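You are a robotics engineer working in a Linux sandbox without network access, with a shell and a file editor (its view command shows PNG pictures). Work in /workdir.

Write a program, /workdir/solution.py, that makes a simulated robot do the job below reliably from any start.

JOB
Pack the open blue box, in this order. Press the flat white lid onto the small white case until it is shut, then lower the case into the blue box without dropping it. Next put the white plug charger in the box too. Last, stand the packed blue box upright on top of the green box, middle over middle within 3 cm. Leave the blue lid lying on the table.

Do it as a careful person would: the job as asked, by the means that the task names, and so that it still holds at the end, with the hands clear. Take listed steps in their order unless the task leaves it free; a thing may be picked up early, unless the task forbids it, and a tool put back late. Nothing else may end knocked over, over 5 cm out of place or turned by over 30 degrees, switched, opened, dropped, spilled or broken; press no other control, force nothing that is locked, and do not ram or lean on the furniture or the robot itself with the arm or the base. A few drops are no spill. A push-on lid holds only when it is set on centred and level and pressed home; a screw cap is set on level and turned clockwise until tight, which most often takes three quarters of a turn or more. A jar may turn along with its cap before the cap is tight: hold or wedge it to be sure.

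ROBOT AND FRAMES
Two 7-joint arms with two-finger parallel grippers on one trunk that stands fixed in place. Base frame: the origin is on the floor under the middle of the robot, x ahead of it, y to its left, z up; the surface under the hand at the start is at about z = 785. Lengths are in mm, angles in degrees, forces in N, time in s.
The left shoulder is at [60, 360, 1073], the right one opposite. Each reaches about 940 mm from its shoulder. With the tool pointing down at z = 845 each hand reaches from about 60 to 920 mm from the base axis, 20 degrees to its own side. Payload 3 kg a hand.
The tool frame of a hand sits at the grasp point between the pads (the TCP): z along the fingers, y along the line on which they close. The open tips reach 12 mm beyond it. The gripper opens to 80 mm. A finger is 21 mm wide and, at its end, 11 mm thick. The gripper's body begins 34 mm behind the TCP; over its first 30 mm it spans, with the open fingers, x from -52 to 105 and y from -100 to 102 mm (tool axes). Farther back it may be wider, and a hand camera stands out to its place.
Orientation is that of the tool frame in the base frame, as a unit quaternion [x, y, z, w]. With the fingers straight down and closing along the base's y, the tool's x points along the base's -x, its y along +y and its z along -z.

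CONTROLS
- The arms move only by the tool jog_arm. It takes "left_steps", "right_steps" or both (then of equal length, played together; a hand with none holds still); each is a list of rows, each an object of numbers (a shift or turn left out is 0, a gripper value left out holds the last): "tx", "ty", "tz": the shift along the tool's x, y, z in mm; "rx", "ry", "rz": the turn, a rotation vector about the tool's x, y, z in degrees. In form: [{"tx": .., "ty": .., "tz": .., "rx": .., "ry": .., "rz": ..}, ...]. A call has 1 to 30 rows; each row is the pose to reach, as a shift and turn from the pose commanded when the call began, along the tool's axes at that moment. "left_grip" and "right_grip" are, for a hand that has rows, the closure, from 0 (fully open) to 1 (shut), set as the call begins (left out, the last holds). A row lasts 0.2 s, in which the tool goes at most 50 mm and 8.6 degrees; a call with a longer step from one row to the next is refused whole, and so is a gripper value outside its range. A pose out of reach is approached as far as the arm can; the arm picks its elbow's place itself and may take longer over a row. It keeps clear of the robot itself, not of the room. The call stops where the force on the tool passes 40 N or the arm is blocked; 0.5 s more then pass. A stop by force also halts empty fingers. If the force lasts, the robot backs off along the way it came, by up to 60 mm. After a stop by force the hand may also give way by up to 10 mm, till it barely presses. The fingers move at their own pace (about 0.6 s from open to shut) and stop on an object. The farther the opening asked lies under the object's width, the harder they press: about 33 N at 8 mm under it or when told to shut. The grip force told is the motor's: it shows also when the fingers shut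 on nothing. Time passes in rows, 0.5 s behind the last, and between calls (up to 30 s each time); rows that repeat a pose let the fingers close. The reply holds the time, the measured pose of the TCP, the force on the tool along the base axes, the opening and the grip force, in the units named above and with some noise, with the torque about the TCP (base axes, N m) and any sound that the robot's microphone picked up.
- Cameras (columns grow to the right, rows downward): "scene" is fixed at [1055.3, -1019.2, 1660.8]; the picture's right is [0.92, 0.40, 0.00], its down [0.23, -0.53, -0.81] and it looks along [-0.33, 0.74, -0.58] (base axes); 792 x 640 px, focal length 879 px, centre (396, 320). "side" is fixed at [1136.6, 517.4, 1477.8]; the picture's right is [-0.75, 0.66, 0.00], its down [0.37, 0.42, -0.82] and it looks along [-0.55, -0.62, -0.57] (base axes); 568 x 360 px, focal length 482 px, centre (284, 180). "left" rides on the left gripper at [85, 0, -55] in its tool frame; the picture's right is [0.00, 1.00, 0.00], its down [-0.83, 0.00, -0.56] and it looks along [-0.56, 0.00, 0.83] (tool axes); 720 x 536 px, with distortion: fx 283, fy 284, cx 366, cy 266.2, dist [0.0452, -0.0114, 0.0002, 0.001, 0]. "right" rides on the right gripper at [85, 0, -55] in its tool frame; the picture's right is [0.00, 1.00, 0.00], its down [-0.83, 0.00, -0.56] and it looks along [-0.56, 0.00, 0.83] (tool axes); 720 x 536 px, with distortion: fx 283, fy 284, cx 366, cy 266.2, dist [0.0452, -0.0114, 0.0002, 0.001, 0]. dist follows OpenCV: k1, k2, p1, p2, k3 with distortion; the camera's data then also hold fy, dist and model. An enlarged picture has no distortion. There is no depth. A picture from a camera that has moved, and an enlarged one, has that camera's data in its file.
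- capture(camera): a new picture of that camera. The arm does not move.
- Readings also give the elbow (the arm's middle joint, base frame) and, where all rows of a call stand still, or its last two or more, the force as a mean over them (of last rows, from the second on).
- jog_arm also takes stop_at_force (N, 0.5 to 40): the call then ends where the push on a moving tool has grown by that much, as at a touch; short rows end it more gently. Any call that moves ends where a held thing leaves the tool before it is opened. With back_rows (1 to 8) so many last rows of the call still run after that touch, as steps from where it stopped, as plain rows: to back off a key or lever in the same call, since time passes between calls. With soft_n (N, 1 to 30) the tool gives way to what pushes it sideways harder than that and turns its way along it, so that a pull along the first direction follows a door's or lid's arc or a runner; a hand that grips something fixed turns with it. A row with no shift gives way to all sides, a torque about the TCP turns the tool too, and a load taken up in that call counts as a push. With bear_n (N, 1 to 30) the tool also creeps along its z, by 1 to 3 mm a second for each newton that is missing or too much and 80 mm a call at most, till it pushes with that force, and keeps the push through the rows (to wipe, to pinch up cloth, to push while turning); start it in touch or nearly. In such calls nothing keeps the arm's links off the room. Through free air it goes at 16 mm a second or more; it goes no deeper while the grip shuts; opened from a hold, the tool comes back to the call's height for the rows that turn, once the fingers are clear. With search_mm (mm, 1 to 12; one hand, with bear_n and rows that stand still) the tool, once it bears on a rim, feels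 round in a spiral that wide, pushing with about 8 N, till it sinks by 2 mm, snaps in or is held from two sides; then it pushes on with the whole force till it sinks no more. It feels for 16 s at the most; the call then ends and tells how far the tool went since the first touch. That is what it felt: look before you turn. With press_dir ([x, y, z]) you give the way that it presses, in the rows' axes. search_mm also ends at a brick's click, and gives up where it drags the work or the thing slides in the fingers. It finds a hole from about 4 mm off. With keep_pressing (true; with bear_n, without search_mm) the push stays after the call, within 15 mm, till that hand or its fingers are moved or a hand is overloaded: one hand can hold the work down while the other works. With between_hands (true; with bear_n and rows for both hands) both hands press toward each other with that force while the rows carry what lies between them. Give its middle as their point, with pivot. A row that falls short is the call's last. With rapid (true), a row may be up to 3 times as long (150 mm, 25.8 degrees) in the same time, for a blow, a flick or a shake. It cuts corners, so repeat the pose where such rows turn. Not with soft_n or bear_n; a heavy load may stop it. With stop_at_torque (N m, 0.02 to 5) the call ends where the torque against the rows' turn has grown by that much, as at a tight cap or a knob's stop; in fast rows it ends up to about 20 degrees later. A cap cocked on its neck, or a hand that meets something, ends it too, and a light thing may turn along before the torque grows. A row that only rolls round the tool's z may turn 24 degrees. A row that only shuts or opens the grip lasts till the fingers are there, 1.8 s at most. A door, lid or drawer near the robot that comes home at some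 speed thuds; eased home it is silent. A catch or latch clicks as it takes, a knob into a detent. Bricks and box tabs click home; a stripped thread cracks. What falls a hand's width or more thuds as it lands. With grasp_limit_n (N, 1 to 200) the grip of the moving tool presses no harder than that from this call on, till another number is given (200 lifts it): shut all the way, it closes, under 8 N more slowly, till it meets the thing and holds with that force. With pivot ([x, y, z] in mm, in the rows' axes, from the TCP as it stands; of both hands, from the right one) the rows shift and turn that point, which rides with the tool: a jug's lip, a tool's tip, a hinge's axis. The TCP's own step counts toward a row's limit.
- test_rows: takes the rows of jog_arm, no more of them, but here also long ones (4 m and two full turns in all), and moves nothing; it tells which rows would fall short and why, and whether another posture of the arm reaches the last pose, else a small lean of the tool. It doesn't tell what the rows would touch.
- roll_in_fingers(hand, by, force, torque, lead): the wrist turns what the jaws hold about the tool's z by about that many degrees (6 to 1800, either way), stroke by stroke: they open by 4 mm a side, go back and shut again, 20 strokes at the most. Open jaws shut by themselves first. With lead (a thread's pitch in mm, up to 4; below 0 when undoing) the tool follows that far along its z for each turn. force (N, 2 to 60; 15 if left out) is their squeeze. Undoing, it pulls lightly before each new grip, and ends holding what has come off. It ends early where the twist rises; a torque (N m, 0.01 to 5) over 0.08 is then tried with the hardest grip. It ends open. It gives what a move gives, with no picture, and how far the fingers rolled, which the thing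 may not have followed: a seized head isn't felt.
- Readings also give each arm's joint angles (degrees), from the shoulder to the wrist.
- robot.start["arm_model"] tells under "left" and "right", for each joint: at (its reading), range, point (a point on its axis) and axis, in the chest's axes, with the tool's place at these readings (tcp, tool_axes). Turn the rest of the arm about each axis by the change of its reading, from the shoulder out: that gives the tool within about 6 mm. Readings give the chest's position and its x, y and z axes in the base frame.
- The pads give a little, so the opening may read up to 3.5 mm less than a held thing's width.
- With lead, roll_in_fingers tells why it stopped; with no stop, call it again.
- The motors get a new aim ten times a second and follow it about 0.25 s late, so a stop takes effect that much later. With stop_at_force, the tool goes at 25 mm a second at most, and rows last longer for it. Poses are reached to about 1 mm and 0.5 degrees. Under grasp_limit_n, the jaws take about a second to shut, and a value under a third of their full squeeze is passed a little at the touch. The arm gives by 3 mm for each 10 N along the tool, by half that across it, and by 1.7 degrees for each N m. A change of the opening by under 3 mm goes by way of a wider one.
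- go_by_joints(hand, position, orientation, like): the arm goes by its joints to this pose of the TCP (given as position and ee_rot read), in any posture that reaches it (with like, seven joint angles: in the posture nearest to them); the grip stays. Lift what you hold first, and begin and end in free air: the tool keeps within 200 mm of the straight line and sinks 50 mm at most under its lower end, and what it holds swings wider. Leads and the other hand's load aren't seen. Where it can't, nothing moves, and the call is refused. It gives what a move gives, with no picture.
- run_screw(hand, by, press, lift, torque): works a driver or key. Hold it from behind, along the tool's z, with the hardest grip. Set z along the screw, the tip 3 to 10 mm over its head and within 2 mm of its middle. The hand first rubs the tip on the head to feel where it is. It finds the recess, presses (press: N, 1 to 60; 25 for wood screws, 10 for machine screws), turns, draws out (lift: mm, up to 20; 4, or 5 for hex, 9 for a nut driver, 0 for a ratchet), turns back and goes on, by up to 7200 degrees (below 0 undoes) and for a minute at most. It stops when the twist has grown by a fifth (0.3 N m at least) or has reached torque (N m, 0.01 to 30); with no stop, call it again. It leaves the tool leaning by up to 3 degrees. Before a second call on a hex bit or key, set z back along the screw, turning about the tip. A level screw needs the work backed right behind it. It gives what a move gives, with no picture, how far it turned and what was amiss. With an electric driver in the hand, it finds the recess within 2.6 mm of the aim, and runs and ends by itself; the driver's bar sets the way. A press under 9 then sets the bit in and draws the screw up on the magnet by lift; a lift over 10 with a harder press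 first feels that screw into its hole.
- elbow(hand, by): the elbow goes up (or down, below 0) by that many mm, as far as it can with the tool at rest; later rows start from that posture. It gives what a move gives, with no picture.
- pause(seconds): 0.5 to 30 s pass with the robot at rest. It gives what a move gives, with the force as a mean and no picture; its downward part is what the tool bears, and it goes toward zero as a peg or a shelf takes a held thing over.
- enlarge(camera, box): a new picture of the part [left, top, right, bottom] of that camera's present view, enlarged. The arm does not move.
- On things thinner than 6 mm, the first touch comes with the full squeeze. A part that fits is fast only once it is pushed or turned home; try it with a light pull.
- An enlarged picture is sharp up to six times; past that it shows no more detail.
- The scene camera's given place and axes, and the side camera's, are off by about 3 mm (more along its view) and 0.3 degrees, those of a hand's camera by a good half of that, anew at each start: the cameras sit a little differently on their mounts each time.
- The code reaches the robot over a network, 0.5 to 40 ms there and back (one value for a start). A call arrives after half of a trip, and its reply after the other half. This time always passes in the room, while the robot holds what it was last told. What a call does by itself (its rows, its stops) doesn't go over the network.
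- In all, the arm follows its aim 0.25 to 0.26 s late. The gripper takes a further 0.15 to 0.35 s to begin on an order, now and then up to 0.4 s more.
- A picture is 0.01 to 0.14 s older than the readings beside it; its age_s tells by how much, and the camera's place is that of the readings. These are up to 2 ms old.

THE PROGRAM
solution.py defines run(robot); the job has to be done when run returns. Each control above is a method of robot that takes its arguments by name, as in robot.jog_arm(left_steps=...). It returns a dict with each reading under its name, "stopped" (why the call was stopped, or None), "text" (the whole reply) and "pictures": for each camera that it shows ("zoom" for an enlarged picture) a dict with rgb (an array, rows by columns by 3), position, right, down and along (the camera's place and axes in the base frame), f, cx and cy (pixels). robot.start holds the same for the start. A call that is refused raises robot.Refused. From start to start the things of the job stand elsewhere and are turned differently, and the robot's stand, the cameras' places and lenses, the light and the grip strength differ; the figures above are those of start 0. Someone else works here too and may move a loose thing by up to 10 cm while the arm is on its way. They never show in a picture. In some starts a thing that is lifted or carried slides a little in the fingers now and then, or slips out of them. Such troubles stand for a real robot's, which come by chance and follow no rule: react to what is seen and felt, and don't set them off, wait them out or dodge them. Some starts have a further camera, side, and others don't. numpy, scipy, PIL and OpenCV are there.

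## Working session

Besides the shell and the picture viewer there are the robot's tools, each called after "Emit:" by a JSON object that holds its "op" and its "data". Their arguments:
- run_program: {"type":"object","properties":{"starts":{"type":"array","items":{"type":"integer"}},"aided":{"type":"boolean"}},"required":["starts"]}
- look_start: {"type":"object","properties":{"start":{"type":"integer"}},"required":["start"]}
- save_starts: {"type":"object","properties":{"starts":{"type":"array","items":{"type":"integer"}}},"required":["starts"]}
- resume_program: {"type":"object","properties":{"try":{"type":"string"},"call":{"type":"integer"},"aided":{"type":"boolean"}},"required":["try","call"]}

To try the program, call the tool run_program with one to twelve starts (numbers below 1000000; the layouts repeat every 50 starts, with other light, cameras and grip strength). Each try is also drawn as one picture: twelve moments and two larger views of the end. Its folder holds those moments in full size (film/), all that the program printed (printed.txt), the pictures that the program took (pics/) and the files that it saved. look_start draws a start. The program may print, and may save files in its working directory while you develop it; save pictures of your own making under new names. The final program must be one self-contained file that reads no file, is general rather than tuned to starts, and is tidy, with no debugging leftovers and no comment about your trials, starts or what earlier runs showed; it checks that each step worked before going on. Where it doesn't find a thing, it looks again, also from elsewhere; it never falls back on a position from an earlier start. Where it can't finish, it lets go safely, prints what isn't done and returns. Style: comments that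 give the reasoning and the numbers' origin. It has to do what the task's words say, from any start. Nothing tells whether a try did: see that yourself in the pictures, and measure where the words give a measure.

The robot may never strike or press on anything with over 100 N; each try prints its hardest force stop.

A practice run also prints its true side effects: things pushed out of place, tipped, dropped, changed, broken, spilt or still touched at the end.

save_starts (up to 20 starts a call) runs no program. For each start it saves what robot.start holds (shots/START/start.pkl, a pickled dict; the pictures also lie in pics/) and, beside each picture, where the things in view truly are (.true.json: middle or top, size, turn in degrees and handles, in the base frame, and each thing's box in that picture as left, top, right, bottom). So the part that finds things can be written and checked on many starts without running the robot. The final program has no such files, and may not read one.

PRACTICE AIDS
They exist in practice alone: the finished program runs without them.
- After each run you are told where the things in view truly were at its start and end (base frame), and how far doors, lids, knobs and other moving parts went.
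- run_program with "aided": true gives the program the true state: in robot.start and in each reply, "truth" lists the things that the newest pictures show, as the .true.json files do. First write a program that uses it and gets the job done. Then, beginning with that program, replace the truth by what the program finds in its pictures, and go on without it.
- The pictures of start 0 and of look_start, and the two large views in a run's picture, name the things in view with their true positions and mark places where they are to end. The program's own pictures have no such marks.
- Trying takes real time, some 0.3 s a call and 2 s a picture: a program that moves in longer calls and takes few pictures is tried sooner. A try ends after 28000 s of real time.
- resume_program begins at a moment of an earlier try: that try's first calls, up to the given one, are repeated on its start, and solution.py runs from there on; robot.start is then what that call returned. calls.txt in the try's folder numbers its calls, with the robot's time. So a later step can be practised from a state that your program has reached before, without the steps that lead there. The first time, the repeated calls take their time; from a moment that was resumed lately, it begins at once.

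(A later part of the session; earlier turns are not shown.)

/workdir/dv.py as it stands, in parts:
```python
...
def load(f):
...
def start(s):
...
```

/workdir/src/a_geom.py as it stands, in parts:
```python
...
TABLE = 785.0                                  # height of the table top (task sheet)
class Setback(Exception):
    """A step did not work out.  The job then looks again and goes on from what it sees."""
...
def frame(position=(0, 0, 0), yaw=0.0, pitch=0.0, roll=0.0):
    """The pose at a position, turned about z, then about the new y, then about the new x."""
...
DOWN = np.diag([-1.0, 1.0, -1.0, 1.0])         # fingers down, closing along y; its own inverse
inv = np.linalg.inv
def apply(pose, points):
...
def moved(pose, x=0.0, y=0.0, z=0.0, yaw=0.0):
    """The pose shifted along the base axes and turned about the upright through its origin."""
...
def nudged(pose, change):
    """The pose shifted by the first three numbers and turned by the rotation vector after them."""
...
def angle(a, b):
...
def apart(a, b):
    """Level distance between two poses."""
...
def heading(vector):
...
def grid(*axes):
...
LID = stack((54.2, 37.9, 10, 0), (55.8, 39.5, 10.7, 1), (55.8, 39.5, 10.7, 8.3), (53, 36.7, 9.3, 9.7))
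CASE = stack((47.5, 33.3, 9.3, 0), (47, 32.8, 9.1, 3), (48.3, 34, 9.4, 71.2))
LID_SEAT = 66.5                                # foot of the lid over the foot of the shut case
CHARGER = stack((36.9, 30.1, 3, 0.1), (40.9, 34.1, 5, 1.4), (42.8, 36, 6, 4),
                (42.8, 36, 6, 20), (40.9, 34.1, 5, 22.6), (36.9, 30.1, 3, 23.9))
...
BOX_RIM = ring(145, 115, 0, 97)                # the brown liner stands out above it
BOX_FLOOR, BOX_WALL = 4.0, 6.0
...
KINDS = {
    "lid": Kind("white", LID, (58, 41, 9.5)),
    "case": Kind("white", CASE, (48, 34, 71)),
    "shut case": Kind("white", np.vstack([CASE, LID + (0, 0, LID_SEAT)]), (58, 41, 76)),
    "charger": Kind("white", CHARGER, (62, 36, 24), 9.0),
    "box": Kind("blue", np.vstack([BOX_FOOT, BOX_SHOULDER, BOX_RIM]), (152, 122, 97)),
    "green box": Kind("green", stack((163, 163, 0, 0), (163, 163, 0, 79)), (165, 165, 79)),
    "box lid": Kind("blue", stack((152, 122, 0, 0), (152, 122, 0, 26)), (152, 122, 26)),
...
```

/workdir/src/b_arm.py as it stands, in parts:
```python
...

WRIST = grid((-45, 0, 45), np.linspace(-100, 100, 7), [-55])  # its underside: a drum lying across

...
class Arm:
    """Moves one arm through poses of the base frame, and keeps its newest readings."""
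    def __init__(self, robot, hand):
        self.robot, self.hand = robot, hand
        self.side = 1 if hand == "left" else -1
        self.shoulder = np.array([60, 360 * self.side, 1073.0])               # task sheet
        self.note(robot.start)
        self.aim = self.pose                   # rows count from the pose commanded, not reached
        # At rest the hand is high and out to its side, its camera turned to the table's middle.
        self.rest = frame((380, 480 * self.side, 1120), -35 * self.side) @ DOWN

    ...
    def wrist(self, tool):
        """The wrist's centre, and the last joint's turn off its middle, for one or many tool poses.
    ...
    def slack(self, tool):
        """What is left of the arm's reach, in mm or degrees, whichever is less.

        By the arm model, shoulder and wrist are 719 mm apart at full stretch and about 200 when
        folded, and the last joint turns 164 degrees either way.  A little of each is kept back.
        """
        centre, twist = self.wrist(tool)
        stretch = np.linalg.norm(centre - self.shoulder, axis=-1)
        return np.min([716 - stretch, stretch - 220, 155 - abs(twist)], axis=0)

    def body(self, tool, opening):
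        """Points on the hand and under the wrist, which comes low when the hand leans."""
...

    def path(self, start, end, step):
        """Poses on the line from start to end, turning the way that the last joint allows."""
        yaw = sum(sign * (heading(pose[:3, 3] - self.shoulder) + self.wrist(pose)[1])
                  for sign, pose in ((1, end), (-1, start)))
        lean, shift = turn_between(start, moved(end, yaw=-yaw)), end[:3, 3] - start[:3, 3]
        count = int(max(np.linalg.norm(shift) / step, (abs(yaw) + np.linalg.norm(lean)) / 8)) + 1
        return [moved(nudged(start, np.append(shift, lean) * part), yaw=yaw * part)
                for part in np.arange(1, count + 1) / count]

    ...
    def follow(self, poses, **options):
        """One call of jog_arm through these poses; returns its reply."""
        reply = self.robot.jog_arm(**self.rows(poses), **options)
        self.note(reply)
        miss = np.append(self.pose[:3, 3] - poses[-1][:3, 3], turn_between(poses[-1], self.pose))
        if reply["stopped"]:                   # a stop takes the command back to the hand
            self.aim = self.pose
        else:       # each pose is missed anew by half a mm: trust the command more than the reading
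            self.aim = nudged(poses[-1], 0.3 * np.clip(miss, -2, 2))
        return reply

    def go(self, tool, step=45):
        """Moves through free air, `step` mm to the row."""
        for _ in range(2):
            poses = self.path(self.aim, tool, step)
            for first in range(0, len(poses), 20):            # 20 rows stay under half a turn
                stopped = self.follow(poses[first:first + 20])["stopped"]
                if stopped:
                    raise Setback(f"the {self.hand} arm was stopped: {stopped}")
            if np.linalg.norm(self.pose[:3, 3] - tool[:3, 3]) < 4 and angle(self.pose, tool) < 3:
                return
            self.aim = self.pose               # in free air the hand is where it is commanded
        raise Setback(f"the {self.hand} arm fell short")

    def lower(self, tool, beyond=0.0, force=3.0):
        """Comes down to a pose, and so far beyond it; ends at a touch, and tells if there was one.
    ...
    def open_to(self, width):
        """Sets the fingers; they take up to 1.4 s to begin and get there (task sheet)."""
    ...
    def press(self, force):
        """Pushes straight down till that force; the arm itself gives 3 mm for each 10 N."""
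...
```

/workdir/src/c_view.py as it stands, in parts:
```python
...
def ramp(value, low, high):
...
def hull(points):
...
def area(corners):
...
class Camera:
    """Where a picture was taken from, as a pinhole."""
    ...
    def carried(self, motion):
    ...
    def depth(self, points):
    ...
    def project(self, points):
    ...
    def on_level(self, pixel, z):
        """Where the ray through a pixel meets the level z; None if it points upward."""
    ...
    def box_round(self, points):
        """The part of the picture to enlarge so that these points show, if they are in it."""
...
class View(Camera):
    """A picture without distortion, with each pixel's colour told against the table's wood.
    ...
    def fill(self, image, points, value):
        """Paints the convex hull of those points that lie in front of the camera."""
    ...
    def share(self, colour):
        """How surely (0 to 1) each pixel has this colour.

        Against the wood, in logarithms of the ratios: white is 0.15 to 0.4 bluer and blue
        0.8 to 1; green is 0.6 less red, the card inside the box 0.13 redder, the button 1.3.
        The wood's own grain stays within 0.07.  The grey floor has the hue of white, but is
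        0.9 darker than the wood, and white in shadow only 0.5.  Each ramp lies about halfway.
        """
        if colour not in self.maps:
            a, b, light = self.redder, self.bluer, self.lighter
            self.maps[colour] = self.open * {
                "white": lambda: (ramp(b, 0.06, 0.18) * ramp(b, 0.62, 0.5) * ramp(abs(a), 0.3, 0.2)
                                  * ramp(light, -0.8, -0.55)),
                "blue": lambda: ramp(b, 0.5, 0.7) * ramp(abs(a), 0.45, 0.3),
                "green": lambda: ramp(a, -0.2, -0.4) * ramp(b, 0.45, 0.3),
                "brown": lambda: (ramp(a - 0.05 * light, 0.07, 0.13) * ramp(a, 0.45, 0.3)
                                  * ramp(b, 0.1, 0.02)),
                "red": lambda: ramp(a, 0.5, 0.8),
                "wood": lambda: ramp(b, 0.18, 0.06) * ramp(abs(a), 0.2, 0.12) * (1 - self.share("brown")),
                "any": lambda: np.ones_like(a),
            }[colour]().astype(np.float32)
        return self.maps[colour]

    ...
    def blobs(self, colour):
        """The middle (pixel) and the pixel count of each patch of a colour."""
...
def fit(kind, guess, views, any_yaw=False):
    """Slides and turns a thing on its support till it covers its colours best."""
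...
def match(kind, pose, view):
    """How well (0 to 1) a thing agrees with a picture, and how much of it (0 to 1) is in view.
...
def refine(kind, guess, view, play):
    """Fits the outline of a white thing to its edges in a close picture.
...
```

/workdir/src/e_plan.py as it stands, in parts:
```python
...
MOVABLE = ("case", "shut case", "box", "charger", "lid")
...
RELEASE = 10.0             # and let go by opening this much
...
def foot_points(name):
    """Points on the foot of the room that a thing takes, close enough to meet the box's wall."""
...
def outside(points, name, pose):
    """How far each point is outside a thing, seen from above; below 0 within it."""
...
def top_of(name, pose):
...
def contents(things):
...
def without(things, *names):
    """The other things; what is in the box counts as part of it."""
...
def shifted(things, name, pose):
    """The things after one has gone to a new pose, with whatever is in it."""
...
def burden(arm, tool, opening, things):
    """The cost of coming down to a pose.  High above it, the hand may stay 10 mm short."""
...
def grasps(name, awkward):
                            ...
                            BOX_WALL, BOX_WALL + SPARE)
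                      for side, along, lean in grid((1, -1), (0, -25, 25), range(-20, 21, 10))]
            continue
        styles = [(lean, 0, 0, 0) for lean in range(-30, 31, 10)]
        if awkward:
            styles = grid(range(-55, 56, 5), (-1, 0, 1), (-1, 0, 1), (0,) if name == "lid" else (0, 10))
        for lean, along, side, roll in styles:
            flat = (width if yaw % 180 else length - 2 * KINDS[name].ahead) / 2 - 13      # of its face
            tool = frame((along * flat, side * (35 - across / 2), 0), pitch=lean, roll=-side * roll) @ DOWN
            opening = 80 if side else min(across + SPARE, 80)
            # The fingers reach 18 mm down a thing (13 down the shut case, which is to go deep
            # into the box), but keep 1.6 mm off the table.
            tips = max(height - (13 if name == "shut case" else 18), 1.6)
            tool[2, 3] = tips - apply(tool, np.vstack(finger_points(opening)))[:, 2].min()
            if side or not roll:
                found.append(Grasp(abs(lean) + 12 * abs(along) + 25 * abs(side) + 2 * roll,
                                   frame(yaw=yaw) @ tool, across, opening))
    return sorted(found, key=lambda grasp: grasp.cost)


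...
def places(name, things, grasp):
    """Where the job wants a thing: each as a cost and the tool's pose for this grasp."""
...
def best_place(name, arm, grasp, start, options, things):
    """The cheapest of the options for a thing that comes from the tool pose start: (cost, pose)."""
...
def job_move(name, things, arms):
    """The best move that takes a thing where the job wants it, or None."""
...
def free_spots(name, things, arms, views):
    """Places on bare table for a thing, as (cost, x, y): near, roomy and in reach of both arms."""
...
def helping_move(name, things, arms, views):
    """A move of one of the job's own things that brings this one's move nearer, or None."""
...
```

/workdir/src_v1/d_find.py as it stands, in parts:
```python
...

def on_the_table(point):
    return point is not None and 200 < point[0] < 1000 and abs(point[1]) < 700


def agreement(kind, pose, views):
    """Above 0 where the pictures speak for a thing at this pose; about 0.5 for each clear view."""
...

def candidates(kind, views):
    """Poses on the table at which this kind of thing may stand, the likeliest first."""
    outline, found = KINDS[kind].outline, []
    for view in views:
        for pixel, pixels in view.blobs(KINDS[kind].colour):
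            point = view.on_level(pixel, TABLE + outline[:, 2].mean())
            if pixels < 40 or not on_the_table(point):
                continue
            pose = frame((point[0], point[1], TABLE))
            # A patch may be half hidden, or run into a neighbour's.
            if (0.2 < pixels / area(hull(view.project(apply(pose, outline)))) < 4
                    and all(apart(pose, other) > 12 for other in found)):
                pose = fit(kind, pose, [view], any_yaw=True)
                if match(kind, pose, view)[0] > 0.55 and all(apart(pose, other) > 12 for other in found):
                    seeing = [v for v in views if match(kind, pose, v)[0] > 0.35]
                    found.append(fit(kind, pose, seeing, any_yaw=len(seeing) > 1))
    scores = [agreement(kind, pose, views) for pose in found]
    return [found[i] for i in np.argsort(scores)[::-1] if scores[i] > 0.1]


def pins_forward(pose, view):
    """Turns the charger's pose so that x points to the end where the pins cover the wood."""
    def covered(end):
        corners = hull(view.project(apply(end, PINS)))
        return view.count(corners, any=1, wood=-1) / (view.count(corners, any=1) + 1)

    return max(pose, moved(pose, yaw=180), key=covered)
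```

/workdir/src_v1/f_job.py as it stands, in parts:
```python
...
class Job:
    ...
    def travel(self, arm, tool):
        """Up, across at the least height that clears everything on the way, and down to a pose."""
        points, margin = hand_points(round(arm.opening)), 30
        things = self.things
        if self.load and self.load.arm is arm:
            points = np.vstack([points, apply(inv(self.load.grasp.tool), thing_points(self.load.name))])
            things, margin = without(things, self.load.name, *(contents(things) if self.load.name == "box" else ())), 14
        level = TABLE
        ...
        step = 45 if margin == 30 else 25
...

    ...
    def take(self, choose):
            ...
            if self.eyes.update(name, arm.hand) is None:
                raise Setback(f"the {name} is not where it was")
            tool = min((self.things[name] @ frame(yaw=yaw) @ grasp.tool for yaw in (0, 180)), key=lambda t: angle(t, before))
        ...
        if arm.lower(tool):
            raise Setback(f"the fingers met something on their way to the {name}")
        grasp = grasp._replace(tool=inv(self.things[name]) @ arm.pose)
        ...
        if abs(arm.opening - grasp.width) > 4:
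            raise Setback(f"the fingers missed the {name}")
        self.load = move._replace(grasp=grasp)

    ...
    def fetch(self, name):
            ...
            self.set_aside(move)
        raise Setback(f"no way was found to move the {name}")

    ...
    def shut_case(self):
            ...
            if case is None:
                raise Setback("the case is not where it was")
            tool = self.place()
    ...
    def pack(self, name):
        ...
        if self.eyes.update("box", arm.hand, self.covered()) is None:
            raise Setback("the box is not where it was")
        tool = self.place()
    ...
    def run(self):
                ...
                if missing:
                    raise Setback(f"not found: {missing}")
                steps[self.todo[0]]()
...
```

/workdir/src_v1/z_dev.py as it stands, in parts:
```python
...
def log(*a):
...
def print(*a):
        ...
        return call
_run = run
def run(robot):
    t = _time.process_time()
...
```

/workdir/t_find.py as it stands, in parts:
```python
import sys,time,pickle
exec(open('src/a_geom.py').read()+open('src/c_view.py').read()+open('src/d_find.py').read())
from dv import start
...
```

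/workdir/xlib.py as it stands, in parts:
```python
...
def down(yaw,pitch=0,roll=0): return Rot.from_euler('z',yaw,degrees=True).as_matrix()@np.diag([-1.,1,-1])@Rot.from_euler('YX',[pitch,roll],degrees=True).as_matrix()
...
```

View /tmp/a.png

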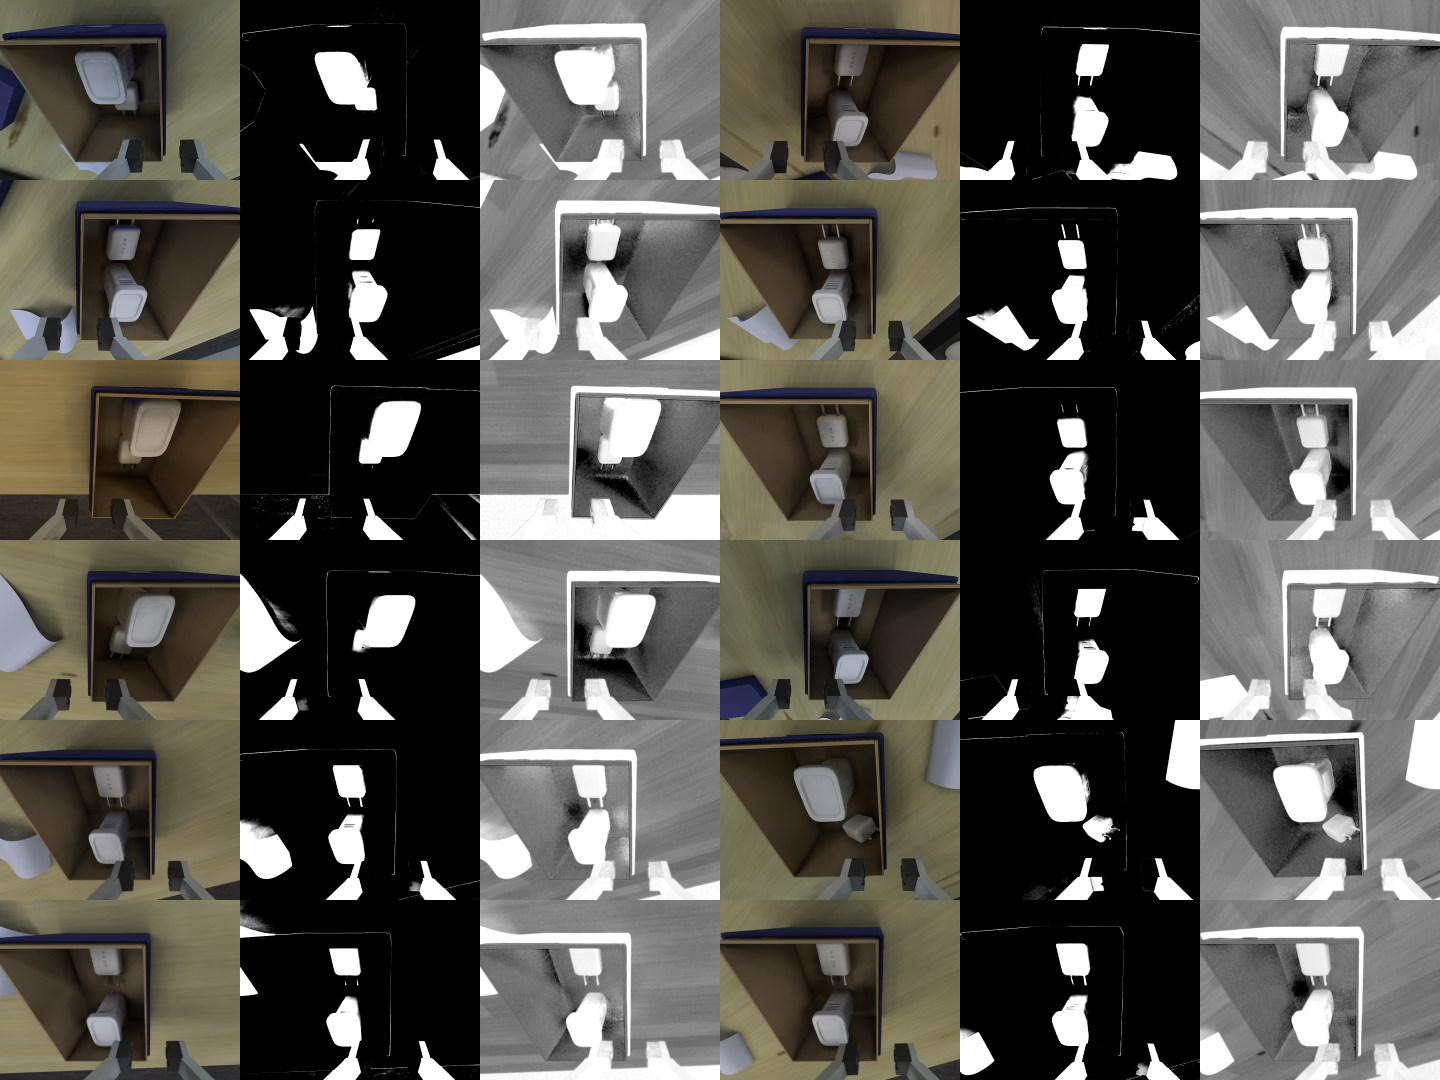

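```bash
cd /workdir; python3 - <<'E'
p='src/a_geom.py'; s=open(p).read()
s=s.replace('''LID_SEAT = 66.5                                # foot of the lid over the foot of the shut case
''','''LID_SEAT, LID_HOME = 66.5, 65.0                # the lid's foot over the case's: set on, pressed home
''').replace("np.vstack([CASE, LID + (0, 0, LID_SEAT)]), (58, 41, 76))","np.vstack([CASE, LID + (0, 0, LID_HOME)]), (58, 41, 75))")
open(p,'w').write(s)

p='src/e_plan.py'; s=open(p).read()
s=s.replace("side * (35 - across / 2)","side * (34 - across / 2)").replace('(13 if name == "shut case"','(12 if name == "shut case"').replace("(13 down the shut case","(12 down the shut case")
open(p,'w').write(s)

p='src/c_view.py'; s=open(p).read()
s=s.replace('''                "blue": lambda''','''                "pale": lambda: ramp(b, 0.06, 0.18) * ramp(b, 0.62, 0.5) * ramp(light, -1.4, -1.0),
                "blue": lambda''')
s=s.replace('''0.9 darker than the wood, and white in shadow only 0.5.  Each ramp lies about halfway.''','''0.9 darker than the wood, and white in shadow only 0.5.  Each ramp lies about halfway.
        Pale is white that may be darker still, at the bottom of the box.''')
s+='''

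def best_refined(kind, guesses, view, play):
    """Refines one guess after another till one lies on the edges all round: (pose, share)."""
    best = (None, 0.0)
    for guess in guesses:
        best = max(best, refine(kind, guess, view, play), key=lambda result: result[1])
        if best[1] > 0.88:
            break
    return best
'''
open(p,'w').write(s)

p='src/d_find.py'; s=open(p).read()
old=s[s.index('def candidates('):s.index('def pins_forward(')]
new='''def candidates(kind, views, level=TABLE):
    """Poses on a level at which this kind of thing may stand."""
    outline, found = KINDS[kind].outline, []
    for view in views:
        for pixel, pixels in view.blobs(KINDS[kind].colour):
            point = view.on_level(pixel, level + outline[:, 2].mean())
            if pixels < 40 or not over_the_table(point):
                continue
            pose = frame((point[0], point[1], level))
            # A patch may be half hidden, or run into a neighbour's.
            if (0.2 < pixels / area(hull(view.project(apply(pose, outline)))) < 4
                    and all(apart(pose, other) > 12 for other in found)):
                pose = fit(kind, pose, [view], any_yaw=True)
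                if match(kind, pose, view)[0] > 0.55 and all(apart(pose, other) > 12 for other in found):
                    seeing = [v for v in views if match(kind, pose, v)[0] > 0.35]
                    found.append(fit(kind, pose, seeing, any_yaw=len(seeing) > 1))
    return found


def standing(kind, guess, view):
    """The exact pose of a white thing that stands near a guess, and its share of edges."""
    def guesses():
        yield fit(kind, guess, [view])
        yield guess                            # the colours mislead where white lies on white
        yield fit(kind, guess, [view], any_yaw=True)

    return best_refined(kind, guesses(), view, ON_SUPPORT)


'''
s=s.replace(old,new).replace("def on_the_table(point):","""# How far a guess may well be off, as shifts and turns.  A hand's camera is off by 2 mm itself.
ON_SUPPORT = np.diag([20, 20, 2, 0, 0, 20.0])[[0, 1, 2, 5]]
IN_HAND = np.diag([8, 4, 8, 1, 15, 1.0])       # tool axes: it can slide and turn between the pads
SURE = 0.7                 # share of edges: the right shape gets 0.85 or more, bare wood none


def over_the_table(point):""")
open(p,'w').write(s)

p='src/b_arm.py'; s=open(p).read()
s=s.replace('''        self.aim = self.pose                   # rows count from the pose commanded, not reached
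''','''        self.aim = self.pose                   # rows count from the pose commanded, not reached
        self.load, self.grasp = None, None     # the name of what it holds, and how
''')
s=s.replace('''    def path(self, start, end, step):''','''    def drawn_in(self, tool):
        """The pose itself if it is in reach, else one that is so much nearer to the shoulder."""
        out = self.wrist(tool)[0] - self.shoulder
        return moved(tool, *(-out[:2] / np.hypot(*out[:2]) * max(np.linalg.norm(out) - STRETCH, 0)))

    def held(self):
        """The pose of the load."""
        return self.pose @ inv(self.grasp.tool)

    def path(self, start, end, step):''')
s=s.replace("np.min([716 - stretch,","np.min([STRETCH - stretch,")
s=s.replace('''WRIST = grid(''','''STRETCH = 716.0            # shoulder to wrist: 719 mm at full stretch by the arm model
WRIST = grid(''')
s=s.replace('''        By the arm model, shoulder and wrist are 719 mm apart at full stretch and about 200 when
        folded, and the last joint turns 164 degrees either way.  A little of each is kept back.
''','''        By the arm model the folded arm brings the wrist to about 200 mm from the shoulder, and
        the last joint turns 164 degrees either way.  A little of each is kept back.
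''')
s=s.replace('''        return [moved(nudged(start, np.append(shift, lean) * part), yaw=yaw * part)
''','''        return [self.drawn_in(moved(nudged(start, np.append(shift, lean) * part), yaw=yaw * part))
''')
s=s.replace('''            self.aim = nudged(poses[-1], 0.3 * np.clip(miss, -2, 2))
        return reply
''','''            self.aim = nudged(poses[-1], 0.3 * np.clip(miss, -2, 2))
        if self.load and self.opening < 2.5:   # even the box's wall is twice as thick
            name, self.load = self.load, None
            raise Setback(f"the {name} slipped out of the fingers")
        return reply
''')
s=s.replace('''            if np.linalg.norm(self.pose[:3, 3] - tool[:3, 3]) < 4 and angle(self.pose, tool) < 3:''','''            if np.linalg.norm((self.pose - poses[-1])[:3, 3]) < 4 and angle(self.pose, tool) < 3:''')
open(p,'w').write(s)
E
cat > src/f_look.py <<'E'


# ---------------------------------------------------------------------------- looking

class Eyes:
    """The cameras, and where they have shown the things to be."""

    def __init__(self, robot, arms):
        self.robot, self.arms = robot, {arm.hand: arm for arm in arms}
        self.things = {}                       # name: pose; for a load, where it was taken from
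        self.views = {}                        # the newest whole picture of each camera
        self.mounts = {}                       # a hand's camera in its tool frame
        self.too_high = dict.fromkeys(self.arms, 0.0)         # by how much that camera sees things so
        for camera, picture in robot.start["pictures"].items():
            self.views[camera] = View(picture, None, self.hiders(camera))
            if camera in self.arms:
                self.mounts[camera] = Camera(picture).carried(inv(self.arms[camera].pose))

    def hiders(self, camera):
        return [part for hand, arm in self.arms.items() for part in arm.hiders(hand == camera)]

    def put(self, name, pose):
        self.things = shifted(self.things, name, pose)

    def capture(self, cameras):
        for camera in cameras:
            picture = self.robot.capture(camera=camera)["pictures"][camera]
            self.views[camera] = View(picture, self.views[camera].wood, self.hiders(camera))
        return [self.views[camera] for camera in cameras]

    def zoom(self, camera, name, pose, hiders):
        """An enlarged picture of a thing and the 25 mm round it."""
        place = self.mounts[camera].carried(self.arms[camera].pose) if camera in self.arms else self.views[camera]
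        points = apply(pose, KINDS[name].outline)[:, None] + 25 * np.vstack([np.eye(3), -np.eye(3)])
        reply = self.robot.enlarge(camera=camera, box=place.box_round(points.reshape(-1, 3)))
        return View(reply["pictures"]["zoom"], self.views[camera].wood, hiders)

    def measure(self, name, arm):
        """Measures a thing from close by with a hand's camera; tells whether it is still there."""
        guess, hiders = self.things[name], self.hiders(arm.hand)
        if arm.load:
            hiders.append(cover(arm.load, arm.held()))
        view = self.zoom(arm.hand, name, guess, hiders)
        if name == "box":
            pose = fit(name, guess, [view])
            good, shown = match(name, pose, view)
            if good < 0.75 or shown < 0.3:
                return False
        else:
            pose, edges = standing(name, guess, view)
            if edges < SURE:
                return False
            # Its height is known better than it is seen, so the difference is the camera's.
            self.too_high[arm.hand] = pose[2, 3] - guess[2, 3]
            pose = pins_forward(pose, view) if name == "charger" else pose
        self.put(name, moved(pose, z=guess[2, 3] - pose[2, 3]))
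        return True

    def check_hold(self, arm, name):
        """Measures how a white thing sits in the hand now; tells whether it shows there."""
        guess = moved(arm.held(), z=self.too_high[arm.hand])
        play = IN_HAND @ np.kron(np.eye(2), arm.pose[:3, :3].T)
        guesses = [guess] + [nudged(guess, sign * play[way]) for way in (2, 4, 0) for sign in (1, -1)]
        pose, edges = best_refined(name, guesses, self.zoom(arm.hand, name, guess, ()), play)
        if edges > SURE:
            arm.grasp = arm.grasp._replace(tool=inv(moved(pose, z=-self.too_high[arm.hand])) @ arm.pose)
        return edges > SURE

    def in_box(self, name, arm):
        """About where a white thing lies in the box, seen from above; None if it is not in there."""
        box = self.things["box"]
        others = [cover(other, self.things[other]) for other in contents(self.things) if other != name]
        view = self.zoom(arm.hand, "box", box, self.hiders(arm.hand) + others)
        mouth = np.zeros_like(view.open)
        view.fill(mouth, apply(box, BOX_RIM * (0.9, 0.9, 1)), 1)
        view.open *= mouth
        for pixel, pixels in sorted(view.blobs("pale"), key=lambda blob: -blob[1]):
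            point = view.on_level(pixel, box[2, 3] + KINDS[name].size[2])
            # The charger's smallest face has 860 square mm, and half of it may be hidden.
            if point is not None and pixels * (view.depth(point) / view.f) ** 2 > 430:
                return frame((point[0], point[1], box[2, 3] + BOX_FLOOR), heading(box[:, 0]))
        return None

    def search(self, name, others, rivals=()):
        """Seeks a thing in the newest pictures, on the table or on another thing; tells if found."""
        views = list(self.views.values())
        found = [pose for pose in candidates(name, views) if all(
            outside(pose[:3, 3], *other) > 0 for other in others.items())]
        found = [pose for pose in found if agreement(name, pose, views) > 0.1]
        for support in ("green box", "box lid"):
            if name in MOVABLE and support in others:
                found += [pose for pose in candidates(name, views, top_of(support, others[support]))
                          if outside(pose[:3, 3], support, others[support]) < 0
                          and agreement(name, pose, views) > 0.1]
        found = sorted(found, key=lambda pose: -agreement(name, pose, views))[:4]
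        if name == "lid" and "case" in others:
            found.append(moved(others["case"], z=LID_SEAT + 2))
        for pose in found:
            pose = self.identified(name, pose, rivals) if KINDS[name].colour == "white" else pose
            if pose is not None:
                self.put(name, pose)
                return True
        return False

    def identified(self, name, guess, rivals):
        """The small white things look much alike from afar: compares them in enlarged pictures."""
        for camera in sorted(self.views, key=lambda c: -np.prod(match(name, guess, self.views[c])))[:2]:
            view = self.zoom(camera, name, guess, self.hiders(camera))
            pose, edges = standing(name, guess, view)
            if edges > SURE and match(name, pose, view)[1] > 0.5 and all(
                    standing(rival, pose, view)[1] < edges for rival in rivals):
                pose = pins_forward(pose, view) if name == "charger" else pose
                return moved(pose, z=guess[2, 3] - pose[2, 3])
        return None

    def survey(self, names):
        """Checks that things are where they were, seeks the others; returns those not found."""
        views = list(self.views.values())
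        gone = [name for name in names
                if name not in self.things or agreement(name, self.things[name], views) < 0.3]
        for name in list(gone):
            rivals = {"lid": ["charger"], "charger": ["lid"]}.get(name, [])
            if self.search(name, without(self.things, *gone), [other for other in rivals if other in gone]):
                gone.remove(name)
        return gone

    def find_bystanders(self):
        """The things that are only to be kept clear of.  The stop button leads to its grey box."""
        self.search("box lid", self.things)
        if self.search("button", self.things):
            self.put("button box", fit("button box", self.things["button"], list(self.views.values()), True))
E
cat >> src/d_find.py <<'E'


def cover(kind, pose):
    """Points whose hull covers a thing in a picture, with a tenth to spare."""
    points = apply(pose, KINDS[kind].outline)
    return 1.1 * points - 0.1 * points.mean(axis=0)
E
rm src/f_job.py; cat > src/g_job.py <<'E'


# ---------------------------------------------------------------------------- the job

STEPS = {"lid": "press the lid onto the case", "shut case": "lower the case into the blue box",
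         "charger": "put the charger in the blue box", "box": "stand the blue box on the green box"}
OVER = 25.0                # hand and load pass this far over things: a load may have slid down
CENTRED = 15.0             # half of what the job allows; the other half is for the cameras
PATIENCE = 12              # setbacks before the job is given up


class Job:
    def __init__(self, robot):
        self.robot, self.arms = robot, [Arm(robot, hand) for hand in ("left", "right")]
        self.eyes = Eyes(robot, self.arms)
        self.shut = False

    @property
    def things(self):
        return self.eyes.things

    def pending(self):
        """The things that have yet to go to their places, in the job's order."""
        box, green, packed = self.things.get("box"), self.things.get("green box"), contents(self.things)
        stacked = (box is not None and green is not None and box[2, 3] > TABLE + 40
                   and apart(box, green) < CENTRED)
        done = (self.shut, "shut case" in packed, "charger" in packed, stacked)
        return [name for name, is_done in zip(STEPS, done) if not is_done]

    def loose(self):
        """The job's things that are neither in the box nor in a hand."""
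        names = ["green box", "box"] + (["shut case"] if self.shut else ["case", "lid"]) + ["charger"]
        return [name for name in names if name not in contents(self.things) + [arm.load for arm in self.arms]]

    # ---- moving things

    def travel(self, arm, tool):
        """Up, across at the least height that clears everything on the way, and down to a pose."""
        things, level = without(self.things, arm.load), TABLE
        for pose in [arm.aim] + arm.path(arm.aim, tool, 25):
            points = arm.body(pose, arm.opening)
            if arm.load:
                points = np.vstack([points, apply(pose @ inv(arm.grasp.tool), foot_points(arm.load))])
            # A load stays low.  An empty hand clears even the box, which someone may have moved.
            floor = np.full(len(points), TABLE + (15 if arm.load else 85))
            for name, other in things.items():
                floor = np.maximum(floor, top_of(name, other) * (outside(points, name, other) < 20))
            level = max(level, pose[2, 3] + (floor - points[:, 2]).max() + OVER)
        step = 25 if arm.load else 45
        if level > arm.aim[2, 3] + 1:
            arm.go(moved(arm.aim, z=level - arm.aim[2, 3]), step)
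        arm.go(moved(tool, z=max(level - tool[2, 3], 0)), step)
        if level > tool[2, 3] + 1 and arm.lower(tool):
            raise Setback(f"the {arm.hand} hand met something on its way down")

    def rest(self, arms):
        for arm in arms:
            if np.linalg.norm((arm.pose - arm.rest)[:3, 3]) > 20:
                self.travel(arm, arm.rest)

    def take(self, move):
        """Looks at a thing from close by and grips it; False if the move must be planned anew."""
        name, arm, grasp = move.name, move.arm, move.grasp
        self.rest(other for other in self.arms if other is not arm)
        planned = self.things[name] @ grasp.tool
        arm.open_to(grasp.opening)
        self.travel(arm, moved(planned, z=60))
        if not self.eyes.measure(name, arm):
            raise Setback(f"the {name} is not where it was")
        pose = self.things[name]
        tool = min((pose @ frame(yaw=half) @ grasp.tool for half in (0, 180)), key=lambda t: angle(t, planned))
        if (apart(tool, planned) > 20 or angle(tool, planned) > 20
                or burden(arm, tool, grasp.opening, self.things) == np.inf):
            return False
        arm.go(moved(tool, z=40))
        if arm.lower(tool):
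            raise Setback(f"the fingers met something on their way to the {name}")
        arm.open_to(0)
        if abs(arm.opening - grasp.width) > 3.5:              # the pads give by that much at most
            arm.open_to(grasp.opening)
            raise Setback(f"the fingers missed the {name}")
        if name != "box":                      # the fingers have drawn it to their middle
            pose = moved(pose, *(tool[:2, 1] * (tool[:2, 1] @ (tool - pose)[:2, 3])))
        arm.load, arm.grasp = name, grasp._replace(tool=inv(pose) @ tool)
        return True

    def fetch(self, name):
        """Grips a thing so that it can go to its place, and returns the arm that holds it.

        Where reach or room do not allow that, one of the job's own things is shifted first.
        """
        for _ in range(10):
            direct = job_move(name, self.things, self.arms)
            move = direct or helping_move(name, self.things, self.arms, list(self.eyes.views.values()))
            if move is None:
                break
            if self.take(move):
                if direct:
                    return move.arm
                self.set_down(move.arm, move.place)
        raise Setback(f"no way was found to move the {name}")

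    def place(self, arm):
        """The tool's pose that brings the load where the job wants it, by all that is known now."""
        options = places(arm.load, self.things, arm.grasp)
        tool = best_place(arm.load, arm, arm.grasp, arm.pose, options, self.things)[1]
        if tool is None:
            raise Setback(f"the {arm.load} cannot go to its place as it is held")
        return tool

    def let_go(self, arm, level):
        """Opens and withdraws, and notes that the load now stands on this level."""
        name, pose, arm.load = arm.load, arm.held(), None
        self.eyes.put(name, frame((pose[0, 3], pose[1, 3], level), heading(pose[:, 0])))
        arm.open_to(arm.opening + RELEASE)
        arm.go(moved(arm.aim, z=60))

    def set_down(self, arm, tool):
        """Stands the load on the table, and lets go only once the table bears it."""
        name = arm.load
        self.travel(arm, moved(tool, z=OVER))
        if not arm.lower(tool, beyond=8):
            arm.lower(moved(arm.aim, z=TABLE + 12 - arm.aim[2, 3]))
        self.let_go(arm, TABLE)
        self.eyes.measure(name, arm)

    def put_down(self, arm):
        """Stands the load on a free spot, or else where it came from."""
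        name, views = arm.load, self.eyes.capture(list(self.eyes.views))
        self.eyes.survey(self.loose())
        options = [(cost, frame((x, y, TABLE), yaw) @ arm.grasp.tool)
                   for cost, x, y in free_spots(name, self.things, self.arms, views) for yaw in range(0, 360, 30)]
        tool = best_place(name, arm, arm.grasp, arm.pose, options, self.things)[1]
        self.set_down(arm, self.things[name] @ arm.grasp.tool if tool is None else tool)

    def look_into_box(self, name, arms):
        """Brings a hand's camera over the box; gives the thing's pose in there, or None."""
        box = self.things["box"]
        # 45 mm past the middle and 95 over the rim, the camera has the whole floor in its view.
        ways = [(arm, box @ frame((0, 0, 192), yaw, lean) @ DOWN @ frame((-45, 0, 0)))
                for arm in arms for yaw in (0, 90, 180, 270) for lean in (0, 15, -15)]
        arm, tool = min(ways, key=lambda way: angle(way[0].pose, way[1]) + 10 * max(0, -way[0].slack(way[1])))
        self.rest(other for other in self.arms if other is not arm)
        self.travel(arm, tool)
        self.eyes.measure("box", arm)
        return self.eyes.in_box(name, arm)

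    # ---- the steps

    def shut_case(self):
        """The lid goes over the rim only within 1.5 mm, so lid and case are measured from one
        place by one camera, whose errors then cancel.  On the rim it stays 4.5 mm too high."""
        arm = self.fetch("lid")
        for offset in (0, 0, 1, -1, 1.5, -1.5):               # along the camera's view, which is least sure
            tool = self.place(arm)
            back = -tool[:2, 0] / np.hypot(*tool[:2, 0])
            self.travel(arm, moved(tool, *(15 * back), 55))   # from here the lid hides little of the case
            if not self.eyes.measure("case", arm):
                raise Setback("the case is not where it was")
            if not self.eyes.check_hold(arm, "lid"):
                raise Setback("the lid does not show in the hand")
            tool = moved(self.place(arm), *(offset * back))
            arm.go(moved(tool, z=12))
            arm.lower(tool, beyond=4, force=2)
            if arm.pose[2, 3] < tool[2, 3] + 2.3 and self.press_home(arm):
                self.shut = True
                arm.load, arm.grasp = "shut case", arm.grasp._replace(tool=frame((0, 0, LID_HOME)) @ arm.grasp.tool)
                self.eyes.things = without(self.things, "lid", "case")
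                return self.let_go(arm, TABLE)
        raise Setback("the lid does not go onto the case")

    def press_home(self, arm):
        """Presses the lid till it snaps, at 10 to 15 N; if no snap is heard, tries it with a pull."""
        if "snap" in arm.heard or any("snap" in arm.press(force) for force in (15, 25, 35)):
            return True
        seat, grasp = arm.aim, arm.grasp
        arm.go(moved(seat, z=15))
        arm.grasp = grasp._replace(tool=frame((0, 0, LID_HOME)) @ grasp.tool)
        fast = self.eyes.check_hold(arm, "shut case")
        arm.grasp = grasp
        return fast and arm.lower(seat, beyond=4)

    def pack(self, name):
        """Lowers the case till it stands.  The hand is wider than the box, so the charger can
        only be let go with the hand just over the rim."""
        arm = self.fetch(name)
        tool, box = self.place(arm), self.things["box"]
        hang = tool[2, 3] - (tool @ inv(arm.grasp.tool))[2, 3]
        self.travel(arm, moved(tool, *(box - tool)[:2, 3], top_of("box", box) + 30 + hang - tool[2, 3]))
        if not self.eyes.check_hold(arm, name):
            raise Setback(f"the {name} does not show in the hand")
        if not self.eyes.measure("box", arm):
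            raise Setback("the box is not where it was")
        tool = self.place(arm)
        arm.go(moved(tool, z=arm.aim[2, 3] - tool[2, 3]), 25)
        touched = arm.lower(tool, beyond=6 if name == "shut case" else 0)
        if arm.pose[2, 3] > tool[2, 3] + 8 or (name == "shut case" and not touched):
            raise Setback(f"the {name} did not come down in the box")
        taken_from = self.things[name]
        self.let_go(arm, box[2, 3] + BOX_FLOOR)
        if self.look_into_box(name, [arm]) is None:
            self.eyes.put(name, taken_from)
            raise Setback(f"the {name} does not show in the box")

    def stack(self):
        """Both boxes are measured by the same cameras, before and after the blue one is set down."""
        arm = self.fetch("box")
        self.travel(arm, moved(self.place(arm), z=OVER))
        box = self.both_boxes(arm.held(), [camera for camera in self.eyes.views if camera != arm.hand])
        arm.grasp = arm.grasp._replace(tool=inv(box) @ arm.pose)
        tool = self.place(arm)
        self.travel(arm, moved(tool, z=OVER))
        if not arm.lower(tool, beyond=8):
            raise Setback("the green box does not bear the blue one")
        self.let_go(arm, top_of("green box", self.things["green box"]))
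        self.rest(self.arms)
        self.eyes.put("box", self.both_boxes(self.things["box"], list(self.eyes.views)))
        if "box" in self.pending():
            raise Setback("the blue box is off the green one's middle")

    def both_boxes(self, guess, cameras):
        """Measures the green box anew, and returns the pose of the blue one near a guess."""
        views = self.eyes.capture(cameras)
        green, box = fit("green box", self.things["green box"], views), fit("box", guess, views)
        for name, pose in (("green box", green), ("box", box)):
            if agreement(name, pose, views) < 0.15:
                raise Setback(f"the {name} is not where it should be")
        self.eyes.put("green box", green)
        return box

    # ---- going on after a setback

    def clear_hands(self):
        for arm in self.arms:
            if arm.load:
                arm.open_to(0)                 # a stop may have halted fingers that have lost it
                self.put_down(arm)
        self.rest(self.arms)

    def take_stock(self):
        """Finds all loose things: from where the cameras are, in the box, and from other places."""
        missing = self.eyes.survey(self.loose())
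        for name in ("shut case", "charger"):
            if name in missing and self.shut and "box" not in missing:
                pose = self.look_into_box(name, self.arms)
                if pose is not None:
                    self.eyes.put(name, pose)
                    missing.remove(name)
        for (x, y, yaw), arm in itertools.product(((720, 150, 0), (420, 150, 0), (650, 300, -100)), self.arms):
            if missing:
                self.rest(other for other in self.arms if other is not arm)
                self.travel(arm, frame((x, y * arm.side, 1080), yaw * arm.side) @ DOWN)
                self.eyes.capture(list(self.eyes.views))
                missing = self.eyes.survey(missing)
        self.eyes.find_bystanders()
        if missing:
            raise Setback("not found: " + ", ".join(missing))

    def run(self):
        for attempt in range(PATIENCE + 1):
            try:
                if attempt:
                    self.clear_hands()
                    self.eyes.capture(list(self.eyes.views))
                if attempt < PATIENCE:
                    self.take_stock()
                    while self.pending():
                        name = self.pending()[0]
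                        {"lid": self.shut_case, "box": self.stack}.get(name, lambda: self.pack(name))()
                break
            except (Setback, self.robot.Refused) as trouble:
                print("Setback:", trouble)
        print("Not done: " + "; ".join(STEPS[name] for name in self.pending()) if self.pending() else "Done.")


def run(robot):
    Job(robot).run()
E
python3 - <<'E'
p='/workdir/src/z_dev.py'; s=open(p).read()
s=s.replace('''_run = run
''','''def _wrap(owner, name, after):
    f = owner[name] if isinstance(owner, dict) else getattr(owner, name)
    def g(*a, **k):
        r = f(*a, **k); after(r, *a, **k); return r
    if isinstance(owner, dict): owner[name] = g
    else: setattr(owner, name, g)
_G, _E = globals(), [0]
_wrap(_G, 'best_refined', lambda r, *a: _E.__setitem__(0, r[1]))
_wrap(Eyes, 'measure', lambda r, e, n, a: log('measure', n, a.hand, e.things[n], r, _E[0] if n != 'box' else '', e.too_high[a.hand]))
_ch = Eyes.check_hold
def _check_hold(e, a, n):
    g = a.held(); r = _ch(e, a, n); log('in hand', n, a.hand, a.held(), r, _E[0], (a.held() - g)[:3, 3] @ a.pose[:3, :3], angle(g, a.held())); return r
Eyes.check_hold = _check_hold
_wrap(Eyes, 'identified', lambda r, e, n, g, rv: log('identified', n, g, r, _E[0]))
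_wrap(Eyes, 'survey', lambda r, e, n: log('survey', 'missing', r, [(k, round(float(agreement(k, e.things[k], list(e.views.values()))), 2)) for k in n if k in e.things]))
_wrap(Eyes, 'in_box', lambda r, e, n, a: log('in box', n, r))
_wrap(Job, 'take', lambda r, j, m: log('closed' if r else 'replan', m.name, m.arm.hand, m.arm.pose, m.arm.opening, 'cost %.0f' % m.cost))
_wrap(Job, 'press_home', lambda r, j, a: log('press', 'lid', a.pose, r))
_wrap(Job, 'both_boxes', lambda r, j, g, c: (log('both', 'box', r, 'guess', g, agreement('box', r, [j.eyes.views[k] for k in c])), log('both', 'green box', j.things['green box'], agreement('green box', j.things['green box'], [j.eyes.views[k] for k in c]))))
_lo = Arm.lower
def _lower(a, tool, beyond=0.0, force=3.0):
    r = _lo(a, tool, beyond, force)
    if a.load and (beyond or a.pose[2, 3] < 880): log('lowered', a.load, a.pose, (a.pose - tool)[:3, 3], r)
    return r
Arm.lower = _lower
_run = run
''')
open(p,'w').write(s)
E
./build.sh; python3 -m pyflakes solution.py 2>/dev/null | head
```

```text
1353 solution.py
```

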